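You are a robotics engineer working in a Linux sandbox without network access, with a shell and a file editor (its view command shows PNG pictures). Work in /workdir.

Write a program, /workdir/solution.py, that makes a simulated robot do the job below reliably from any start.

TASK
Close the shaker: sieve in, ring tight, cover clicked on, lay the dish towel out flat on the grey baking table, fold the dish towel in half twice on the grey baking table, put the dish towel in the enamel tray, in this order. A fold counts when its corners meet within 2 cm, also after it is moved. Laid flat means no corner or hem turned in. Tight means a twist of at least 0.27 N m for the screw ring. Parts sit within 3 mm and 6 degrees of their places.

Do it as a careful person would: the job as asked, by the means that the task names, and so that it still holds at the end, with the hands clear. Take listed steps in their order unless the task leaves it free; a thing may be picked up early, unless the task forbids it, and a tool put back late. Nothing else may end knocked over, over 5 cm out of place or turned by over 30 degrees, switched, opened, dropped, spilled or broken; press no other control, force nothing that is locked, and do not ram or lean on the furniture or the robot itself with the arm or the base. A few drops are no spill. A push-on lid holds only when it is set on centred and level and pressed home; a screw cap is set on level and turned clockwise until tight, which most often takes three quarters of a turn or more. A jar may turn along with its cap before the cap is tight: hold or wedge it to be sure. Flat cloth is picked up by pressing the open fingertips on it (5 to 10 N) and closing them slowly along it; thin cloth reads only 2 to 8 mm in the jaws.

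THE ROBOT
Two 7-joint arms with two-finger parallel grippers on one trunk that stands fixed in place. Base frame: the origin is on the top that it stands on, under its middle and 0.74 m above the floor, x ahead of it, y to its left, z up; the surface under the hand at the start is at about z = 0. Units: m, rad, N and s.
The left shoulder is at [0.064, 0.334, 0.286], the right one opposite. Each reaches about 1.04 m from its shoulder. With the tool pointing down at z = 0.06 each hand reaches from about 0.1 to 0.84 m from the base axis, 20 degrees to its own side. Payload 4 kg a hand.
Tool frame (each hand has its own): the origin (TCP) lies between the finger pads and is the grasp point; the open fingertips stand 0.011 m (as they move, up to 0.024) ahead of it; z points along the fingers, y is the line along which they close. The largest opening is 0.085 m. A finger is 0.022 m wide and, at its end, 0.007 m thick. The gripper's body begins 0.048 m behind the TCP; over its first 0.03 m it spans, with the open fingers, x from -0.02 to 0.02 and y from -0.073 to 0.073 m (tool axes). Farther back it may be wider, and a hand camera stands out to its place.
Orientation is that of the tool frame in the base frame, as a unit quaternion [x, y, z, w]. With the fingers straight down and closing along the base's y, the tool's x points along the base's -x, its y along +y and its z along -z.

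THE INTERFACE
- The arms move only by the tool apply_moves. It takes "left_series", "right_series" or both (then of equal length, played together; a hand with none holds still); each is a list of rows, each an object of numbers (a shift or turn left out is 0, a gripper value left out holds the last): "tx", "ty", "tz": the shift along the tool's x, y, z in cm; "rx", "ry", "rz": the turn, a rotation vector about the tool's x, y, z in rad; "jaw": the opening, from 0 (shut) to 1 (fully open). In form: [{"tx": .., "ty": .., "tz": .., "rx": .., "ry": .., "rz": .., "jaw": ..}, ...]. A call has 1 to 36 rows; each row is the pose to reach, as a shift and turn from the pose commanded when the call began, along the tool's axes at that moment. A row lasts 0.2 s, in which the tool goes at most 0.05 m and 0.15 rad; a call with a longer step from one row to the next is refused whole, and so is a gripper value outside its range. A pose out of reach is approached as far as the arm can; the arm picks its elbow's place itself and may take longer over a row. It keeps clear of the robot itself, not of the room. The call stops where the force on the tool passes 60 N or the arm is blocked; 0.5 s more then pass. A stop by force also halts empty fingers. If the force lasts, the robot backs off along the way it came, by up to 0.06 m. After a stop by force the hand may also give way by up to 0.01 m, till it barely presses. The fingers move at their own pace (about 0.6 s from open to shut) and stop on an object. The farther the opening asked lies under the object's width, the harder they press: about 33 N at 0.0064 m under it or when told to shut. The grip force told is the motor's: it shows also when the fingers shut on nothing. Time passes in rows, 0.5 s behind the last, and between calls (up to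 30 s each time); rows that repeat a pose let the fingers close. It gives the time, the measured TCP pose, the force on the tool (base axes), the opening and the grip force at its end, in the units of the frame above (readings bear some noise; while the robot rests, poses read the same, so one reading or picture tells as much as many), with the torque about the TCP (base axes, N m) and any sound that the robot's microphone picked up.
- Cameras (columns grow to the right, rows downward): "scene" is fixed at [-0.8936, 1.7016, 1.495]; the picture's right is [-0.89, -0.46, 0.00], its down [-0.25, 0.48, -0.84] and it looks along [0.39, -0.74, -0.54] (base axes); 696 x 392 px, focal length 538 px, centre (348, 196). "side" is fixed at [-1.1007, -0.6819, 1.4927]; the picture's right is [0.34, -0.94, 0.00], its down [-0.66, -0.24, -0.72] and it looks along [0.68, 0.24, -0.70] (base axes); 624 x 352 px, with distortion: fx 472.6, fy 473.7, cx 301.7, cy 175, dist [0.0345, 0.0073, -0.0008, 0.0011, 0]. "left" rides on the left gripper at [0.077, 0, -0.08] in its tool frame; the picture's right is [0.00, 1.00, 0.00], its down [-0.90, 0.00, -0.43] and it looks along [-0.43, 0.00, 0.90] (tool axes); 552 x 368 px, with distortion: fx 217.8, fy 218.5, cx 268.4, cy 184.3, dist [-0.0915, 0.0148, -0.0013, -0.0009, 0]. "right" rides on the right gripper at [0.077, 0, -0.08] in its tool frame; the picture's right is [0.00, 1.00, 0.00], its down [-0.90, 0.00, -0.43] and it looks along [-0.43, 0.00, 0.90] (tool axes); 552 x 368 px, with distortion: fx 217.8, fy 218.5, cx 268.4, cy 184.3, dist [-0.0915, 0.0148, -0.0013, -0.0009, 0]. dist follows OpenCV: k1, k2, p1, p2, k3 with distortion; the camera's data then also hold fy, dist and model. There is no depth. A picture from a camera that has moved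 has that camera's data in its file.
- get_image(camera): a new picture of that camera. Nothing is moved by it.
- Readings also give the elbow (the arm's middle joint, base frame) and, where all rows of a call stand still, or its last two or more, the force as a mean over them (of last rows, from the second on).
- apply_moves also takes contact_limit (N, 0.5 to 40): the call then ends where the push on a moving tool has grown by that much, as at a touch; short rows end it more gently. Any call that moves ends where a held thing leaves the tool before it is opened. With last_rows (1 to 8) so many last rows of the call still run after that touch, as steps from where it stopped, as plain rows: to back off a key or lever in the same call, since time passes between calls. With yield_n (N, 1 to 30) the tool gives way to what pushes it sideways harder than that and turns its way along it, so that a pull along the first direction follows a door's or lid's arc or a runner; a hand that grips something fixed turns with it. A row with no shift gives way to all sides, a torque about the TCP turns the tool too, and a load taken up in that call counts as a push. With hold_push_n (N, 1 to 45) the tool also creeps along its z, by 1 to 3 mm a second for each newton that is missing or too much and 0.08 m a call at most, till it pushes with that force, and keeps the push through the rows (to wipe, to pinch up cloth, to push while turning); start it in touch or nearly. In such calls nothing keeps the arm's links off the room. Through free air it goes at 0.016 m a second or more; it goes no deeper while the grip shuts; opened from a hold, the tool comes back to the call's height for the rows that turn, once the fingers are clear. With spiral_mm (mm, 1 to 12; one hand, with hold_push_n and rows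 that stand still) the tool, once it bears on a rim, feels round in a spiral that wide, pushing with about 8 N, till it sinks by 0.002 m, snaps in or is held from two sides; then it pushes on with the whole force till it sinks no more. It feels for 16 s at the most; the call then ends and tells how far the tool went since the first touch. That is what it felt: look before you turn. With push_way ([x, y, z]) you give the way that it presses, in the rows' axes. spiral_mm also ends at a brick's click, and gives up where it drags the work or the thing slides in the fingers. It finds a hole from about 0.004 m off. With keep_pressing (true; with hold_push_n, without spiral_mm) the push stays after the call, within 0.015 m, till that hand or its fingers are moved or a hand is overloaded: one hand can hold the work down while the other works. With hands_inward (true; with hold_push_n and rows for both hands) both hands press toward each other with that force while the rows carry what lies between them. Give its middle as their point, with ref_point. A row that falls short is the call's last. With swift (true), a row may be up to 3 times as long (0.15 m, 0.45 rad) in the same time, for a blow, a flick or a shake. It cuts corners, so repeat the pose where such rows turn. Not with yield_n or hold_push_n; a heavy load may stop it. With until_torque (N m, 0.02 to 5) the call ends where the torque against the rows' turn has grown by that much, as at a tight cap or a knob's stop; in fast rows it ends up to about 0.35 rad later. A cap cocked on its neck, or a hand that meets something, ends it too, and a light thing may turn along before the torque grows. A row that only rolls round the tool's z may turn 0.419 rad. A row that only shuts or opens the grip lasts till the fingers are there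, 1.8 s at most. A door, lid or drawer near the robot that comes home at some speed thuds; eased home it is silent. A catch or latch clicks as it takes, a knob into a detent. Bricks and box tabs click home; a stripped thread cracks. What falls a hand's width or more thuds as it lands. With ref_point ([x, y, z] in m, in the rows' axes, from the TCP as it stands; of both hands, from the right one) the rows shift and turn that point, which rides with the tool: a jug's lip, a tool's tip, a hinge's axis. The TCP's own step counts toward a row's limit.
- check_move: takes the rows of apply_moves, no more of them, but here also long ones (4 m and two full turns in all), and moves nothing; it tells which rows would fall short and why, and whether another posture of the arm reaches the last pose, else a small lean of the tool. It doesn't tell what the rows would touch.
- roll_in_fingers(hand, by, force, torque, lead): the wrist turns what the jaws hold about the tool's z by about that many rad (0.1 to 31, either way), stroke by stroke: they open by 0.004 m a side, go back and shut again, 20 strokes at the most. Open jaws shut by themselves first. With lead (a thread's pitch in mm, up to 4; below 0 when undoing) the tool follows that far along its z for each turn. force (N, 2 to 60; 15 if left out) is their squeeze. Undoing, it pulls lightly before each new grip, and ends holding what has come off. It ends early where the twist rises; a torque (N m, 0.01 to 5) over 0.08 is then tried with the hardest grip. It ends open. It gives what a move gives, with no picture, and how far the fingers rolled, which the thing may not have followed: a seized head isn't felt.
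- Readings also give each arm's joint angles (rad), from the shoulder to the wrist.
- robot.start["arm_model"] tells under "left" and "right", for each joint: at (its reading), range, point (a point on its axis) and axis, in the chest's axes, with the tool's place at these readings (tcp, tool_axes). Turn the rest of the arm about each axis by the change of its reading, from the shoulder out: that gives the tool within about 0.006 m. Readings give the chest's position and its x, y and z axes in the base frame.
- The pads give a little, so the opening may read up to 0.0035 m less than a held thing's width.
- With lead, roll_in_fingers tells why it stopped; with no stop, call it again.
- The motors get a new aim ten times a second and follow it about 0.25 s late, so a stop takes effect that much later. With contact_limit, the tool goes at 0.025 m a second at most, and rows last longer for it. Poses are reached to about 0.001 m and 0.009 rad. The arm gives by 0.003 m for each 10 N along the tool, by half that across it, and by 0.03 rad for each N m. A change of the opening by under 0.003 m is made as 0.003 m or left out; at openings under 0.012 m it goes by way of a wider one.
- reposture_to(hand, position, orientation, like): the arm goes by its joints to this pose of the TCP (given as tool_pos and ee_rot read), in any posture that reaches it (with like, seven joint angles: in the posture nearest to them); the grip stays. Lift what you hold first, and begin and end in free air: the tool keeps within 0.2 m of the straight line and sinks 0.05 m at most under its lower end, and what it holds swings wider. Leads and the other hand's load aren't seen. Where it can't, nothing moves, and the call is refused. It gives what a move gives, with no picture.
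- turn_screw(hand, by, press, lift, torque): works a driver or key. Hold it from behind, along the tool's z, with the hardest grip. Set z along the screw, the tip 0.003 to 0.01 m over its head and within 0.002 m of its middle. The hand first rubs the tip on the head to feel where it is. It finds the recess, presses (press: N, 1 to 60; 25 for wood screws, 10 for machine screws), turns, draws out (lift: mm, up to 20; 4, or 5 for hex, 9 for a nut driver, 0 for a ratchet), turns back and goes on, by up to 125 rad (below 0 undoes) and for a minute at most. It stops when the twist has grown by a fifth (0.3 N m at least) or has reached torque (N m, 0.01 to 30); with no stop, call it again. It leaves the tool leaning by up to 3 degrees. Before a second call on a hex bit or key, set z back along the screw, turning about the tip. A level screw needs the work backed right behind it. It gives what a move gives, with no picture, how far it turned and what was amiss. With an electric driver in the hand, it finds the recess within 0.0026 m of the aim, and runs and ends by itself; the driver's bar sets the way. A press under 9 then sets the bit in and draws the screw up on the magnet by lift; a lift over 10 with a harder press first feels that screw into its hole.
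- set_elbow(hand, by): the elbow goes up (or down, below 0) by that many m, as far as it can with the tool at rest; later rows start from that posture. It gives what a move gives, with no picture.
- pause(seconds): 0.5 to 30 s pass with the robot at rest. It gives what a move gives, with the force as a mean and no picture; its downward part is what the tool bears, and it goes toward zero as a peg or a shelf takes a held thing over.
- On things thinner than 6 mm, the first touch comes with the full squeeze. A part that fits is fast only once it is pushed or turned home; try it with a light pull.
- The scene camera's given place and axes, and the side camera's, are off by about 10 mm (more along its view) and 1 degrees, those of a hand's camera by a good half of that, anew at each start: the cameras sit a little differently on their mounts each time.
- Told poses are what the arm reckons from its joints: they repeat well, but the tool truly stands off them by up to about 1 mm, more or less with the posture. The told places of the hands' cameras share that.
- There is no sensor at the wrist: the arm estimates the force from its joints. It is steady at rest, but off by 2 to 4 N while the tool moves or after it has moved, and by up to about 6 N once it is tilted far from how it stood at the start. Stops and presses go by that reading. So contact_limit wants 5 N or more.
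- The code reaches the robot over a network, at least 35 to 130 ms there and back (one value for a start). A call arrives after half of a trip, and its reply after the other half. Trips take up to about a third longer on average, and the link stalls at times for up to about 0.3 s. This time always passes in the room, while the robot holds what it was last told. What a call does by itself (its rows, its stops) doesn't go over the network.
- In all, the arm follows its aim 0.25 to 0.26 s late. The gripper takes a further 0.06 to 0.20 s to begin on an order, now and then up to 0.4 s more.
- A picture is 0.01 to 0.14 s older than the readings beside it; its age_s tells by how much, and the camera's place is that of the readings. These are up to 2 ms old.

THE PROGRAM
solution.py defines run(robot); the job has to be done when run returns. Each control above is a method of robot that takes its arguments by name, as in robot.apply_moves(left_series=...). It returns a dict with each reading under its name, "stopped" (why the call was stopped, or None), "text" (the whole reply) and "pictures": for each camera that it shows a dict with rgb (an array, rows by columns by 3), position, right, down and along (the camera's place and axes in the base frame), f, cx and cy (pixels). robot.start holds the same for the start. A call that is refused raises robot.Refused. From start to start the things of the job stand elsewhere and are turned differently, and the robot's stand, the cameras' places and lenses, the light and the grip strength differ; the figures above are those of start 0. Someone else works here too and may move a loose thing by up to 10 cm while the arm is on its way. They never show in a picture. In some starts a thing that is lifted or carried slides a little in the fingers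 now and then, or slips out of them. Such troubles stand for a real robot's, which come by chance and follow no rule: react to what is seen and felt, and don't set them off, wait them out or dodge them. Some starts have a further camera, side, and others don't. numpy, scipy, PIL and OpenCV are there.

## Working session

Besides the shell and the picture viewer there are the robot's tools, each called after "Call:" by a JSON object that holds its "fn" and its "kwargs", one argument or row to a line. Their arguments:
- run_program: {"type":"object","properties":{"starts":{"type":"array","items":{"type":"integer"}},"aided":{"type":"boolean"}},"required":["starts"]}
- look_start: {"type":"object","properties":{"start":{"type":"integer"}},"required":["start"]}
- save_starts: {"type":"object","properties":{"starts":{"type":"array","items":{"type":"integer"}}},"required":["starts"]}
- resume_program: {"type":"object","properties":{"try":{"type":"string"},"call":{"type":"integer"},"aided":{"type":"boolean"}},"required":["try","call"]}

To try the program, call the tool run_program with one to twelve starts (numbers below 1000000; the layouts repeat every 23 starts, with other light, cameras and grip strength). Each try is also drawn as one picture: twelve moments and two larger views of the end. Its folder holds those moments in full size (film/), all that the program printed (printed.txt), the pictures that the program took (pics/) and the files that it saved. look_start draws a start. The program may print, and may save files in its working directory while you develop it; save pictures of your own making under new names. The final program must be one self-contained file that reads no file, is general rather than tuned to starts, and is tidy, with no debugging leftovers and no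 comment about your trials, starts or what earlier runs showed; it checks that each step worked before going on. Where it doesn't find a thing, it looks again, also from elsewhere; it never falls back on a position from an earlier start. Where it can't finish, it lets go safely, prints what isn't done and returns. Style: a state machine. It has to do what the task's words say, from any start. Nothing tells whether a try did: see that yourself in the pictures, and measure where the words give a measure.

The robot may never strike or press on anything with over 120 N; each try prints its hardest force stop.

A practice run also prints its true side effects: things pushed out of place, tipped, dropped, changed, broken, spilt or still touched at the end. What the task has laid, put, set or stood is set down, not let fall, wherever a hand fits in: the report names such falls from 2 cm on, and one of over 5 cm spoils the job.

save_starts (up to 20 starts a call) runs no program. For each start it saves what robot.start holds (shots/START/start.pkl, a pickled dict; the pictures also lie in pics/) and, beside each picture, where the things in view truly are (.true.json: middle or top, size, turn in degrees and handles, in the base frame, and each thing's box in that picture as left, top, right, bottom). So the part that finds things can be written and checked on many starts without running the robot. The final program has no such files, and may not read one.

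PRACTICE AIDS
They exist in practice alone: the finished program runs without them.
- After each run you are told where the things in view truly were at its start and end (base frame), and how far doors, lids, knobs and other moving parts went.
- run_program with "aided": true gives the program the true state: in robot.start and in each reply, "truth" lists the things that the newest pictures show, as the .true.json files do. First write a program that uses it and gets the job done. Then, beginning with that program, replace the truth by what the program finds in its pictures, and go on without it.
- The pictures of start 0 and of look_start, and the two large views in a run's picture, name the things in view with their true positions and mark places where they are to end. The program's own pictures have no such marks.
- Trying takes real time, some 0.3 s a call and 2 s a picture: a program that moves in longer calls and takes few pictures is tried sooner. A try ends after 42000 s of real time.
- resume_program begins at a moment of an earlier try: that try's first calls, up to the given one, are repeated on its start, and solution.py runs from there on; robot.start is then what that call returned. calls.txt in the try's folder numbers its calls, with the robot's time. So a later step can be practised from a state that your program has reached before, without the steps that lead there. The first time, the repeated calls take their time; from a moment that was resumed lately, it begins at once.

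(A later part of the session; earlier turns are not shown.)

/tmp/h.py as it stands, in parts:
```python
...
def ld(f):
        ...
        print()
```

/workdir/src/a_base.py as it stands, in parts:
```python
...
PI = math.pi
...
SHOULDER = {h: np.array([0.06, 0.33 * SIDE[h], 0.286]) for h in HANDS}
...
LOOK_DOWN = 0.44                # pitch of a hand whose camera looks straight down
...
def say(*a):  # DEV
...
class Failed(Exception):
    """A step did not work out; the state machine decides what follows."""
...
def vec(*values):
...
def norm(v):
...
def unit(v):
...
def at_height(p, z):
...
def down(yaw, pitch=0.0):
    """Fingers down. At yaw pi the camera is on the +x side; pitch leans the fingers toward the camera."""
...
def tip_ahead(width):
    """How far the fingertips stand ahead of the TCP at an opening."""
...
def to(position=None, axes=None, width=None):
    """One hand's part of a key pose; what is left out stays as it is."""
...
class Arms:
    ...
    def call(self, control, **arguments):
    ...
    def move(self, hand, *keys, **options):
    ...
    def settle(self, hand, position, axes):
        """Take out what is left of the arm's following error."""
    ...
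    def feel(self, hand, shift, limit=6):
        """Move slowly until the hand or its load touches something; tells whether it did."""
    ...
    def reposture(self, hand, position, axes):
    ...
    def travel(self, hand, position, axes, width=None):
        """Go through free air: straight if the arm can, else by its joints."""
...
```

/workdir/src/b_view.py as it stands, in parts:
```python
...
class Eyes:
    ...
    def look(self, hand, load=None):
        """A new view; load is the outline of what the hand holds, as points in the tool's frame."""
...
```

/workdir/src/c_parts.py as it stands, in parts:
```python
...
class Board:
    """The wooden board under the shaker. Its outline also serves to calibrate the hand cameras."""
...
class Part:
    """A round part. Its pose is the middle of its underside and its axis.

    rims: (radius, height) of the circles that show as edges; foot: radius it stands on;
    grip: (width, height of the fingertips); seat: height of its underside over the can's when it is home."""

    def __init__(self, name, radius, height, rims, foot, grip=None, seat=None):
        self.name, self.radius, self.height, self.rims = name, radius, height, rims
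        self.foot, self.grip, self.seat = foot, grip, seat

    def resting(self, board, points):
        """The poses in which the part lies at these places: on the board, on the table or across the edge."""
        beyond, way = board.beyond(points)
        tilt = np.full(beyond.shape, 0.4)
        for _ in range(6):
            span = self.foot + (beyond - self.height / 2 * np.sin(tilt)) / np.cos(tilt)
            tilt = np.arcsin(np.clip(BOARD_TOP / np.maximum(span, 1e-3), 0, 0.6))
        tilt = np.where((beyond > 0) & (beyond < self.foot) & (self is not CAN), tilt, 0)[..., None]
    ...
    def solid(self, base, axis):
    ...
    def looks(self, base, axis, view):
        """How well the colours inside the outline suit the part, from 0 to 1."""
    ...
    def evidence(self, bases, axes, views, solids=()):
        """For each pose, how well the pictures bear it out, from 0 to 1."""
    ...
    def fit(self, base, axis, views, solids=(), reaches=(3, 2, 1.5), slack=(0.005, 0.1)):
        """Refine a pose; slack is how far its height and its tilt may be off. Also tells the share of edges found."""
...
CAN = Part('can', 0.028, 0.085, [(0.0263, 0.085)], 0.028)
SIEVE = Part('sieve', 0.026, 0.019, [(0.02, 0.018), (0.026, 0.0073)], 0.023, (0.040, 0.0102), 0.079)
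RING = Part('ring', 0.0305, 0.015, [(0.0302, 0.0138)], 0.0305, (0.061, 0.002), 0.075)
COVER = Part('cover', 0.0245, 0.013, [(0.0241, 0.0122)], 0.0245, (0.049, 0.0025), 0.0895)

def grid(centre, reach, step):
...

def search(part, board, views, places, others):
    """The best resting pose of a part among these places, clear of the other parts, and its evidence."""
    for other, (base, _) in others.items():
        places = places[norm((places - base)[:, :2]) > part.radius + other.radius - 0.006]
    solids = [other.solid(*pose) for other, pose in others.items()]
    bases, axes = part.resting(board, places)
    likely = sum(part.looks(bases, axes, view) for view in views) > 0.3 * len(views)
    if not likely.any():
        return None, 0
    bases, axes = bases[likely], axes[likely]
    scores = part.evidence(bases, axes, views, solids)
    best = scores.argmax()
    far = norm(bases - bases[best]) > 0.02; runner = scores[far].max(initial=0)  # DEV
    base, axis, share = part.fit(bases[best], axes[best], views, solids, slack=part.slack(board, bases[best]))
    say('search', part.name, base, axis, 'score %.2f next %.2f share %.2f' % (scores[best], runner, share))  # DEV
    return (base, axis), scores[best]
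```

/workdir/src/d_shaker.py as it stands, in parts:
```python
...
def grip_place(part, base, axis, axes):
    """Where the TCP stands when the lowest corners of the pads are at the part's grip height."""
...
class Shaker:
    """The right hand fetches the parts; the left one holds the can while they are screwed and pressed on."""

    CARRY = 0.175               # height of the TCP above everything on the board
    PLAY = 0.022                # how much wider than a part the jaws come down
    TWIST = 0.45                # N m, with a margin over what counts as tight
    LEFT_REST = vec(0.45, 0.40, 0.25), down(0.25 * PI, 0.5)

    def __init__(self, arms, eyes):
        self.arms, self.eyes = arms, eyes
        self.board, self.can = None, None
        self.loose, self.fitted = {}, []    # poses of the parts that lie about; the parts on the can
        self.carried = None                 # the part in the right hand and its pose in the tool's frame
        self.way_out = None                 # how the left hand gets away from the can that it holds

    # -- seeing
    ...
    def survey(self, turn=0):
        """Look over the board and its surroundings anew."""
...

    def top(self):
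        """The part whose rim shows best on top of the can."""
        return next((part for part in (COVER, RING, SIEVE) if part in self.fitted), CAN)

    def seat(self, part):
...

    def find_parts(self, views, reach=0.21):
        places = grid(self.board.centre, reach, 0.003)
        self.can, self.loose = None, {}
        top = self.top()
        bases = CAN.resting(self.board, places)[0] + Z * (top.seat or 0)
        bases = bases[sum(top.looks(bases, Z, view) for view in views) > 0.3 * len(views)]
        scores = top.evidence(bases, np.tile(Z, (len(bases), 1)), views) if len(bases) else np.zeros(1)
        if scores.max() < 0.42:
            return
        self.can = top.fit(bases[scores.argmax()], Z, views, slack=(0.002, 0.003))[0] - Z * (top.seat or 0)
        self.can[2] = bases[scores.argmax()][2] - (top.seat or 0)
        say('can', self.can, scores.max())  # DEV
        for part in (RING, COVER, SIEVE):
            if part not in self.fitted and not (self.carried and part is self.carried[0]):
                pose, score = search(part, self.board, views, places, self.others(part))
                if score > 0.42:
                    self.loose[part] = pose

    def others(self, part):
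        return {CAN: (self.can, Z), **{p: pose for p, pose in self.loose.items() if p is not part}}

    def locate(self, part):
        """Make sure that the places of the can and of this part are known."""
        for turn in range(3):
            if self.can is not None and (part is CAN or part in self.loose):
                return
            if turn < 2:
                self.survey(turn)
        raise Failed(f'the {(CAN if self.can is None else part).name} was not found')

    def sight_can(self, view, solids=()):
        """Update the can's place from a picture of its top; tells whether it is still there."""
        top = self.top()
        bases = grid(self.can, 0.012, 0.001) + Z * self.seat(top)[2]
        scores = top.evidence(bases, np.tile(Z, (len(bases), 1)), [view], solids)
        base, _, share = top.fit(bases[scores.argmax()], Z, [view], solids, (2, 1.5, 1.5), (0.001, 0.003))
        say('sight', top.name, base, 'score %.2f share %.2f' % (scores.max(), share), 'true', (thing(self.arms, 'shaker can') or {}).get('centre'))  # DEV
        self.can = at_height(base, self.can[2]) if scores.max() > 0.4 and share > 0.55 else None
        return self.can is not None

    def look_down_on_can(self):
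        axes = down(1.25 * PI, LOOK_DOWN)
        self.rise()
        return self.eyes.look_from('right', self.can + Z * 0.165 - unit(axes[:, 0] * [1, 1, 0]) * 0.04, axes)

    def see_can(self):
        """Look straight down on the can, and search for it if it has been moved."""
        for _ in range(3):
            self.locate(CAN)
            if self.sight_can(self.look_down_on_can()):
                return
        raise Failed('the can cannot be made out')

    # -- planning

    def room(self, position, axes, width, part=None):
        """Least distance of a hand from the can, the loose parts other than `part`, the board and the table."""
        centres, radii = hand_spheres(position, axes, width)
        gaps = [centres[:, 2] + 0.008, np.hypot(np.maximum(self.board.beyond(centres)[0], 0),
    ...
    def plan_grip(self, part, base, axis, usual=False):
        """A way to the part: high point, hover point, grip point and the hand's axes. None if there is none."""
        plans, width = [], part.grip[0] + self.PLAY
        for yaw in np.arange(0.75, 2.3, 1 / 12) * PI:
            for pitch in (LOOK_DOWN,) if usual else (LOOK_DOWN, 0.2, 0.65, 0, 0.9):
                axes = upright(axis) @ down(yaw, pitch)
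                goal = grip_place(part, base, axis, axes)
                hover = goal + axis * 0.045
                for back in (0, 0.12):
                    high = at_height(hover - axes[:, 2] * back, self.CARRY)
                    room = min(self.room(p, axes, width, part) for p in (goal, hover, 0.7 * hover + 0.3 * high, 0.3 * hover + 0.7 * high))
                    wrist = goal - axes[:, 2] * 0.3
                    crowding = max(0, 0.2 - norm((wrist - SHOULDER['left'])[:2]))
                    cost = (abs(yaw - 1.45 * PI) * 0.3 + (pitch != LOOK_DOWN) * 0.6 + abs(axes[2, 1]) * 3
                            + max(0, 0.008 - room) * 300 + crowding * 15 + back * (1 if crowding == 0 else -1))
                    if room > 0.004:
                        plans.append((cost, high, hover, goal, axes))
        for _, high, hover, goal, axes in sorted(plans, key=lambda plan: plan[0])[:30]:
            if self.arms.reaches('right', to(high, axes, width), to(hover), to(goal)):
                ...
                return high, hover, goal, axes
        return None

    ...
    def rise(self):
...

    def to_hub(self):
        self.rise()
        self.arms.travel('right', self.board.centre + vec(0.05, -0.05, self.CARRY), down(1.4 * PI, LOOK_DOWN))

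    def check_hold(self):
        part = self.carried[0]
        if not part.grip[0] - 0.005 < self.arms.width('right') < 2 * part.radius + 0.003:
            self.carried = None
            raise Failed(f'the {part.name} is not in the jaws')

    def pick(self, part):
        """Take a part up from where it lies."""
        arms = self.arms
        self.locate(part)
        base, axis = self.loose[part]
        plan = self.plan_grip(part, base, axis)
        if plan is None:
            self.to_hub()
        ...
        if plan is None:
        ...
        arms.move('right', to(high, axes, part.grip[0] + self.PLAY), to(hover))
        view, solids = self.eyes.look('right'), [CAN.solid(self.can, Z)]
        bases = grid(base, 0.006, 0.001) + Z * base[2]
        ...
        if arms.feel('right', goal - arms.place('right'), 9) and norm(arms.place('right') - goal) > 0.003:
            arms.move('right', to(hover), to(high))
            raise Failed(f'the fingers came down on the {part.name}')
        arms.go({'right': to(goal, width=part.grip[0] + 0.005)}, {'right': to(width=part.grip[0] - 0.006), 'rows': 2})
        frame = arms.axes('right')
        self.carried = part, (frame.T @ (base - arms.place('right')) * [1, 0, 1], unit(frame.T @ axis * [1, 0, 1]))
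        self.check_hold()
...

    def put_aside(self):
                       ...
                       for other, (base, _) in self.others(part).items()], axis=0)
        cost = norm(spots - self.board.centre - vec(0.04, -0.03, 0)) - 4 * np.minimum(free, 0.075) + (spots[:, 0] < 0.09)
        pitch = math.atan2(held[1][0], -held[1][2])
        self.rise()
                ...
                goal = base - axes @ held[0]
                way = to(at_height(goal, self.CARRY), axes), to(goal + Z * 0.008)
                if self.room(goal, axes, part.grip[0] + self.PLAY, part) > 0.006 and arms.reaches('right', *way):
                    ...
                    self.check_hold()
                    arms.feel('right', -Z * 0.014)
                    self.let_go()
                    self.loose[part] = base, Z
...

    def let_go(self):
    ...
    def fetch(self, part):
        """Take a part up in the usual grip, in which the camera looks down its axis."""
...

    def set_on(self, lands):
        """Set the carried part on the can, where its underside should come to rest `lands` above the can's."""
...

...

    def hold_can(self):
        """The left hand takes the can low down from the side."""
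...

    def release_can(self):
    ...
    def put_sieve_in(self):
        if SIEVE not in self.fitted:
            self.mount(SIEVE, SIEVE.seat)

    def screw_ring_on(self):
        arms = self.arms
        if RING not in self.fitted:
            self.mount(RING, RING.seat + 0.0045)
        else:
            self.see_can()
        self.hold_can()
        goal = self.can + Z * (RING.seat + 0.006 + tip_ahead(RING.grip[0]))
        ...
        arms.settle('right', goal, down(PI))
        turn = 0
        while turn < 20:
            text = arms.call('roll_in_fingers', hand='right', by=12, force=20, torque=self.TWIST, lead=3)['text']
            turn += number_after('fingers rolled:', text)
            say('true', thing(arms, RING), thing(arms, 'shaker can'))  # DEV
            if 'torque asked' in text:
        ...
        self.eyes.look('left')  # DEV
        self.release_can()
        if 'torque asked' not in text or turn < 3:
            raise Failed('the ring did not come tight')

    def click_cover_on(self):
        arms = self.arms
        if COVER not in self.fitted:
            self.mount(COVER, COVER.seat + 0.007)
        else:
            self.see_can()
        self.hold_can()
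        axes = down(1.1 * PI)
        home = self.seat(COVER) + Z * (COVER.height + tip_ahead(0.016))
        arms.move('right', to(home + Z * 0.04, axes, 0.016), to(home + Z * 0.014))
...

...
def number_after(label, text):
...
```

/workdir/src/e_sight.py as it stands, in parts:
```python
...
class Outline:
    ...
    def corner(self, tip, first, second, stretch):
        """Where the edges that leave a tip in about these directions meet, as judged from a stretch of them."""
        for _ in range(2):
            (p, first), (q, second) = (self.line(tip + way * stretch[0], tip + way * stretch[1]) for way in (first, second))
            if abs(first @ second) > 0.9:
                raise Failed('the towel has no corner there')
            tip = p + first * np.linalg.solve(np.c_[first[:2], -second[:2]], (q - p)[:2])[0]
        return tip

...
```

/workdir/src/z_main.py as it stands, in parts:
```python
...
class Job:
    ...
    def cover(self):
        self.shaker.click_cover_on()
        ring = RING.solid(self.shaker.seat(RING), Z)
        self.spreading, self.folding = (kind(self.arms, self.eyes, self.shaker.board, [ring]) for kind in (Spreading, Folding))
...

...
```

```bash
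cd /workdir && cp -r src /tmp/src_067 && python3 - <<'E'
def edit(p):
    global s,path
    path=p; s=open(p).read()
def rep(a,b):
    global s
    assert s.count(a)==1,(a,s.count(a))
    s=s.replace(a,b); open(path,'w').write(s)
def between(a,b,new):
    global s
    i=s.index(a); j=s.index(b,i) if b else len(s)
    s=s[:i]+new+s[j:]; open(path,'w').write(s)
edit('src/c_parts.py')
rep('''    grip: (width, height of the fingertips); seat: height of its underside over the can's when it is home."""

    def __init__(self, name, radius, height, rims, foot, grip=None, seat=None):
        self.name, self.radius, self.height, self.rims = name, radius, height, rims
        self.foot, self.grip, self.seat = foot, grip, seat
''','''    grip: (width, height of the fingertips); lands, seat: its underside's height over the can's, set on and driven home."""

    def __init__(self, name, radius, height, rims, foot, grip=None, lands=0, seat=0):
        self.name, self.radius, self.height, self.rims = name, radius, height, rims
        self.foot, self.grip, self.lands, self.seat = foot, grip, lands, seat
''')
rep("(0.040, 0.0102), 0.079)","(0.040, 0.0102), 0.079, 0.079)")
rep("(0.061, 0.002), 0.075)","(0.061, 0.002), 0.079, 0.075)")
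rep("(0.049, 0.0025), 0.0895)","(0.049, 0.0025), 0.0955, 0.0895)\nPARTS = (SIEVE, RING, COVER)")
between('def search(',None,'''def search(part, views, bases, axes, slack, solids=()):
    """The pose near one of these that the pictures bear out best, and how well, from 0 to 1."""
    likely = sum(part.looks(bases, axes, view) for view in views) > 0.3 * len(views)
    bases, axes, found = bases[likely], axes[likely], []
    scores = part.evidence(bases, axes, views, solids) if likely.any() else np.zeros(1)
    while len(found) < 4 and scores.max() > max([0.25] + [score for score, _ in found]):
        best = scores.argmax()
        base, axis, share = part.fit(bases[best], axes[best], views, solids, slack=slack(bases[best]))
        say('search', part.name, base, axis, 'score %.2f share %.2f' % (scores[best], share))  # DEV
        found.append((scores[best] * share, (base, axis)))
        scores[norm(bases - bases[best]) < 0.015] = 0
    return max(found, key=lambda fit: fit[0], default=(0, None))
''')
edit('src/d_shaker.py')
rep("self.loose, self.fitted = {}, []    # poses of the parts that lie about; the parts on the can",
    "self.loose = {}                     # poses of the parts that lie about\n        self.stack = {CAN: 0}               # the can and the parts on it, with the heights of their undersides")
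rep('''    LEFT_REST = vec(0.45, 0.40, 0.25), down(0.25 * PI, 0.5)
''','''    LEFT_REST = vec(0.45, 0.40, 0.25), down(0.25 * PI, 0.5)
''')
between('    def top(self):','    def others(self','''    def find_parts(self, views, reach=0.21):
        """Find the can, by what is or might be on top of it, and then the loose parts."""
        places = grid(self.board.centre, reach, 0.003)
        self.can, self.loose = None, {}
        feet, axes = CAN.resting(self.board, places)
        for top, height in [list(self.stack.items())[-1], *[(p, p.lands) for p in PARTS if p not in self.stack][:1]]:
            score, pose = search(top, views, feet + Z * height, axes, lambda _: (0.003, 0.003))
            if score > 0.25:
                self.can = CAN.resting(self.board, pose[0])[0]
                break
        else:
            return
        for part in (RING, COVER, SIEVE):
            if part not in self.stack and not (self.carried and part is self.carried[0]):
                others = self.others(part).items()
                free = np.all([norm((places - base)[:, :2]) > part.radius + other.radius - 0.006 for other, (base, _) in others], axis=0)
                score, pose = search(part, views, *part.resting(self.board, places[free]), lambda base: part.slack(self.board, base),
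                                     [other.solid(*pose) for other, pose in others])
                if score > 0.25:
                    self.loose[part] = pose

''')
between('    def locate(self','    def look_down_on_can','''    def locate(self, part):
        """Make sure that the can's place is known; tells whether this part's is."""
        for turn in range(2):
            if self.can is None or not (part is CAN or part in self.loose):
                self.survey(turn)
        if self.can is None:
            raise Failed('the can was not found')
        return part in self.loose

    def sight(self, part, base, axis, view, solids=(), reach=0.012):
        """Where a part is that should be near this pose, as one picture shows it; None if it is not there."""
        bases = grid(base, reach, 0.001) + Z * base[2]
        scores = part.evidence(bases, np.tile(axis, (len(bases), 1)), [view], solids)
        slack = (0.002, 0.003 if axis[2] > 0.998 else 0.01)
        base, axis, share = part.fit(bases[scores.argmax()], axis, [view], solids, (2.5, 1.5, 1.5), slack)
        say('sight', part.name, base, 'score %.2f share %.2f' % (scores.max(), share), 'true', (thing(self.arms, part) or {}).get('centre'))  # DEV
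        return (base, axis) if scores.max() > 0.25 and share > 0.55 and scores.max() * share > 0.22 else None

    def sight_can(self, view, solids=()):
        """Update the can's place from a picture of its top; tells whether it is still there."""
        top, height = list(self.stack.items())[-1]
        pose = self.sight(top, self.can + Z * height, Z, view, solids)
        self.can = pose and at_height(pose[0], self.can[2])
        return pose is not None

    def sight_held(self):
        """Update where the carried part, which may have slid, is in the fingers; gives the view and the part's hull."""
        part, (offset, axis) = self.carried
        view, place, frame = self.eyes.look('right'), self.arms.place('right'), self.arms.axes('right')
        base, seen, share = max((part.fit(place + frame @ offset - Z * slid, frame @ axis, [view], (), (6, 3, 2, 1.5), (0.008, 0.02))
                                 for slid in (0, 0.008)), key=lambda fit: fit[2])
        say('held', part.name, frame.T @ (base - place), 'was', offset, frame.T @ seen, share)  # DEV
        if share > 0.6:
            self.carried = part, (frame.T @ (base - place), axis)
        return view, part.solid(base, seen)

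''')
rep('''    def to_hub(self):
        self.rise()
        self.arms.travel('right', self.board.centre + vec(0.05, -0.05, self.CARRY), down(1.4 * PI, LOOK_DOWN))
''','''    def to_hub(self):
        self.rise()
        self.unwind()
        self.arms.travel('right', self.board.centre + vec(0.05, -0.05, self.CARRY), down(1.4 * PI, LOOK_DOWN))

    def unwind(self):
        """Give the right arm a plain posture again if its wrist has gone round the far side of its straight pose."""
        for place in ((0.3, 0, 0.24), (0.42, -0.1, 0.3), (0.45, -0.35, 0.35)):
            if abs(self.arms.reading['right_joint angles'][4]) > 1.3:
                with contextlib.suppress(Failed):
                    self.arms.move('right', to(place))
                with contextlib.suppress(Failed):
                    self.arms.reposture('right', place, down(1.25 * PI, 0.2))
''')
between("        arms = self.arms\n        self.locate(part)\n        base, axis = self.loose[part]","        plan = self.plan_grip","        arms, (base, axis) = self.arms, self.loose[part]\n        self.unwind()\n")
between("        view, solids = self.eyes.look('right'), [CAN.solid","        goal = grip_place(part, base, axis, axes)\n        arms.move","""        pose = self.sight(part, base, axis, self.eyes.look('right'), [CAN.solid(self.can, Z)], 0.006)
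        if pose is None:
            arms.move('right', to(high))
            raise Failed(f'the {part.name} is not where it lay')
        base, axis = pose
""")
rep('''        arms.move('right', to(hover), to(high))
        self.check_hold()

    def put_aside''','''        arms.move('right', to(hover), to(high))
        self.unwind()
        self.check_hold()

    def put_aside''')
rep('''        cost = norm(spots - self.board.centre - vec(0.04, -0.03, 0)) - 4 * np.minimum(free, 0.075) + (spots[:, 0] < 0.09)
''','''        cramped = np.maximum(0.46 - norm((spots - SHOULDER['right'])[:, :2]), 0)
        cost = norm(spots - self.board.centre - X * 0.04) - 4 * np.minimum(free, 0.065) + 5 * cramped + (spots[:, 0] < 0.09)
''')
rep("arms.feel('right', -Z * 0.014)\n","arms.feel('right', -Z * 0.022)\n")
rep("to(goal + Z * 0.008)","to(goal + Z * 0.016)")
rep('''            self.locate(part)
            level =''','''            level =''')
between("    def set_on(self","    def hold_can",'''    def set_on(self):
        """Set the carried part on the can."""
        arms, part = self.arms, self.carried[0]

        def held():
            return arms.axes('right') @ self.carried[1][0]

        for yaw in (1.25, 1.5, 1.1, 1.35):
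            self.locate(CAN)
            axes = down(yaw * PI, LOOK_DOWN)
            stand = self.can + Z * 0.115 - unit(axes[:, 0] * [1, 1, 0]) * 0.062 - axes @ self.carried[1][0]
            arms.move('right', to(at_height(arms.place('right'), self.CARRY)), to(at_height(stand, self.CARRY), axes), to(stand), to())
            self.check_hold()
            view, load = self.sight_held()
            if not self.sight_can(view, [load]):
                continue
            goal = self.can + Z * part.lands - held()
            above = goal + Z * (0.025 if part is RING else 0.014)
            arms.move('right', to(at_height(goal, stand[2])), to(above))
            arms.settle('right', above, axes)
            touched = arms.feel('right', goal - arms.place('right') - Z * 0.009)
            if arms.place('right')[2] > goal[2] + 0.003:
                self.sight_held()
            short = (arms.place('right') + held() - self.can)[2] - part.lands
            say('set', part.name, touched, 'short', short, 'off', (arms.place('right') - goal)[:2], 'true', thing(arms, part), thing(arms, 'shaker can'))  # DEV
            if touched and short < 0.004:
                return self.let_go()
        raise Failed(f'the {part.name} does not go on')

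    def mount(self, part):
        """Fetch a part, set it on the can and see that it sits there. If it lies nowhere else, it may be there already."""
        if part in self.stack:
            return self.see_can()
        if self.locate(part):
            self.fetch(part)
            self.set_on()
        base, _, share = part.fit(self.can + Z * part.lands, Z, [self.look_down_on_can()], (), (4, 2, 1.5), (0.005, 0.003))
        say('sits', part.name, base - self.can - Z * part.lands, share, 'true', thing(self.arms, part), thing(self.arms, 'shaker can'))  # DEV
        if share < 0.7 or norm((base - self.can)[:2]) > 0.005:
            raise Failed(f'the {part.name} does not sit on the can')
        self.stack[part] = part.lands

''')
rep('''        if SIEVE not in self.fitted:
            self.mount(SIEVE, SIEVE.seat)
''','''        self.mount(SIEVE)
''')
rep('''        if RING not in self.fitted:
            self.mount(RING, RING.seat + 0.0045)
        else:
            self.see_can()
''','''        self.mount(RING)
''')
rep('''        if COVER not in self.fitted:
            self.mount(COVER, COVER.seat + 0.007)
        else:
            self.see_can()
''','''        self.mount(COVER)
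''')
rep('''        turn = 0
        while turn < 20:
            text = arms.call('roll_in_fingers', hand='right', by=12, force=20, torque=self.TWIST, lead=3)['text']
            turn += number_after('fingers rolled:', text)
''','''        for _ in range(2):
            text = arms.call('roll_in_fingers', hand='right', by=12, force=20, torque=self.TWIST, lead=3)['text']
            self.turned += number_after('fingers rolled:', text)
            self.stack[RING] = RING.seat
''')
rep("or turn < 3:","or self.turned < 3:")
rep("        self.way_out = None                 # how","        self.turned = 0                     # how far the ring has been screwed on\n        self.way_out = None                 # how")
rep("home = self.seat(COVER) + Z * (COVER.height + tip_ahead(0.016))","home = self.can + Z * (COVER.seat + COVER.height + tip_ahead(0.016))")
rep('''        self.release_can()
        self.can = None
        if self.carried:''','''        self.release_can()
        self.unwind()
        self.can = None
        if self.carried:''')
edit('src/z_main.py')
rep("RING.solid(self.shaker.seat(RING), Z)","RING.solid(self.shaker.can + Z * RING.seat, Z)")
E
grep -n "fitted\|\.top()\|self.seat" src/*.py; cat > /tmp/s.py <<'E'
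exec(open('/tmp/h.py').read().split("if __name__")[0])
class A: truth=None
def thing(*a): return None
def test(run,ns,stack=(),reach=0.21):
    log=open(f'runs/{run}/log.txt').read().split('\n'); vals=eval([l for l in log if l.startswith('calibrate')][0].split('calibrate ')[1].rsplit(' ',1)[0])
    vs=[ld(f'runs/{run}/p{n:03d}r.pkl') for n in ns]
    for v in vs: v.camera.mount=np.array(vals[:6])
    s=Shaker(A(),None); s.board=Board(np.array(vals[6:]))
    for p,h in stack: s.stack[p]=h
    t=time.time(); print('==',run,ns); s.find_parts(vs,reach); print('  ->',s.can,[(p.name,np.round(b[0],3)) for p,b in s.loose.items()],'%.1fs'%(time.time()-t)); return s
test('067_start4',(4,7,10,13,24))
test('067_start4',(52,55,58))
test('067_start4',(61,64,67,70,73),reach=0.3)
test('067_start8',(4,7,10,13,24))
test('067_start8',(78,81,84))
test('067_start8',(78,81,84),[(SIEVE,0.079)])
test('067_start9',(4,7,10,13,24))
test('067_start9',(128,131,134),[(SIEVE,0.079),(RING,0.075),(COVER,0.0955)])
test('067_start9',(128,131,134),[(SIEVE,0.079),(RING,0.075)])
E
python3 /tmp/s.py
```

```text
src/c_parts.py:81:        self.foot, self.grip, self.lands, self.seat = foot, grip, lands, seat
== 067_start4 (4, 7, 10, 13, 24)
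search can [0.1957, 0.1256, 0.0115] [0.0001, -0.0, 1.0] score 0.73 share 0.98
search ring [0.0481, 0.2289, 0.0118] [-0.0, -0.0, 1.0] score 0.76 share 0.99
search cover [0.081, 0.1154, 0.0115] [-0.0001, -0.0001, 1.0] score 0.75 share 1.00
search sieve [0.2589, 0.2304, 0.0089] [0.4734, 0.0064, 0.8808] score 0.64 share 0.93
  -> [0.19568478 0.12564965 0.012     ] [('ring', array([0.048, 0.229, 0.012])), ('cover', array([0.081, 0.115, 0.011])), ('sieve', array([0.259, 0.23 , 0.009]))] 8.1s
== 067_start4 (52, 55, 58)
search can [0.1959, 0.1256, 0.0115] [0.0, 0.0, 1.0] score 0.70 share 0.94
search ring [0.0483, 0.2289, 0.0118] [0.0, -0.0, 1.0] score 0.76 share 1.00
search cover [0.0813, 0.1155, 0.0117] [-0.0, -0.0, 1.0] score 0.72 share 1.00
search sieve [0.1252, 0.0111, 0.0] [0.0, 0.0, 1.0] score 0.37 share 0.90
  -> [0.19590218 0.12558525 0.012     ] [('ring', array([0.048, 0.229, 0.012])), ('cover', array([0.081, 0.115, 0.012])), ('sieve', array([0.125, 0.011, 0.   ]))] 4.9s
== 067_start4 (61, 64, 67, 70, 73)
search can [0.1958, 0.1256, 0.0115] [0.0001, -0.0, 1.0] score 0.66 share 0.84
search ring [0.0479, 0.229, 0.0117] [-0.0001, 0.0001, 1.0] score 0.79 share 0.99
search cover [0.081, 0.1153, 0.0115] [0.0001, -0.0, 1.0] score 0.77 share 1.00
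search sieve [0.125, 0.011, -0.0001] [0.0, 0.0, 1.0] score 0.41 share 0.79
search sieve [0.0137, 0.0401, 0.0004] [0.0244, -0.1162, 0.9929] score 0.33 share 0.20
  -> [0.1958119  0.12555798 0.012     ] [('ring', array([0.048, 0.229, 0.012])), ('cover', array([0.081, 0.115, 0.012])), ('sieve', array([ 0.125,  0.011, -0.   ]))] 14.9s
== 067_start8 (4, 7, 10, 13, 24)
search can [0.195, 0.1251, 0.0112] [0.0001, -0.0, 1.0] score 0.73 share 0.97
search ring [0.0965, 0.1955, 0.0118] [0.0001, -0.0001, 1.0] score 0.78 share 1.00
search cover [0.1184, 0.0594, 0.0107] [0.0014, -0.4681, 0.8837] score 0.67 share 1.00
search sieve [0.0111, 0.2173, 0.0086] [-0.4352, -0.0159, 0.9002] score 0.63 share 0.90
  -> [0.19504869 0.12511117 0.012     ] [('ring', array([0.097, 0.195, 0.012])), ('cover', array([0.118, 0.059, 0.011])), ('sieve', array([0.011, 0.217, 0.009]))] 6.5s
== 067_start8 (78, 81, 84)
search can [0.2238, 0.1013, 0.011] [-0.0, -0.0001, 1.0] score 0.58 share 0.95
search ring [0.0966, 0.1962, 0.0114] [0.0, -0.0, 1.0] score 0.75 share 1.00
search cover [0.1181, 0.06, 0.0103] [0.0111, -0.4776, 0.8785] score 0.60 share 1.00
search sieve [0.0335, 0.0353, 0.0003] [0.022, 0.0044, 0.9997] score 0.35 share 0.26
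search sieve [0.0183, 0.0475, 0.0064] [-0.1395, -0.3114, 0.94] score 0.35 share 0.23
search sieve [0.0026, 0.0301, -0.0] [-0.0, 0.0, 1.0] score 0.33 share 0.21
search sieve [0.0645, 0.0358, 0.0004] [0.0072, -0.0214, 0.9997] score 0.33 share 0.24
  -> [0.22380823 0.10131641 0.012     ] [('ring', array([0.097, 0.196, 0.011])), ('cover', array([0.118, 0.06 , 0.01 ]))] 5.5s
== 067_start8 (78, 81, 84)
search sieve [0.0469, 0.0161, 0.0794] [-0.0, -0.0, 1.0] score 0.28 share 0.34
search sieve [0.0342, 0.0291, 0.0784] [-0.0, 0.0, 1.0] score 0.28 share 0.22
search sieve [0.047, 0.0516, 0.0791] [0.0, -0.0, 1.0] score 0.27 share 0.22
search sieve [-0.0218, 0.0522, 0.079] [0.0, 0.0, 1.0] score 0.26 share 0.35
  -> None [] 2.8s
== 067_start9 (4, 7, 10, 13, 24)
search can [0.195, 0.1256, 0.0121] [0.0001, -0.0001, 1.0] score 0.74 share 0.94
search ring [0.0109, 0.1939, 0.0102] [-0.339, -0.0063, 0.9408] score 0.69 share 0.90
search cover [0.0801, 0.1152, 0.0118] [0.0001, -0.0001, 1.0] score 0.75 share 1.00
search sieve [0.2402, 0.2287, 0.0117] [0.0001, 0.0001, 1.0] score 0.62 share 0.82
  -> [0.19499436 0.12561194 0.012     ] [('ring', array([0.011, 0.194, 0.01 ])), ('cover', array([0.08 , 0.115, 0.012])), ('sieve', array([0.24 , 0.229, 0.012]))] 6.6s
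== 067_start9 (128, 131, 134)
search cover [0.1969, 0.1275, 0.1058] [0.0, -0.0, 1.0] score 0.51 share 0.88
  -> [0.19691865 0.12748711 0.012     ] [] 0.7s
== 067_start9 (128, 131, 134)
search cover [0.1969, 0.1275, 0.1058] [0.0, -0.0, 1.0] score 0.51 share 0.88
search cover [0.1227, 0.2695, 0.0075] [-0.0106, 0.3234, 0.9462] score 0.25 share 0.06
  -> [0.19691865 0.12748711 0.012     ] [] 2.0s
```

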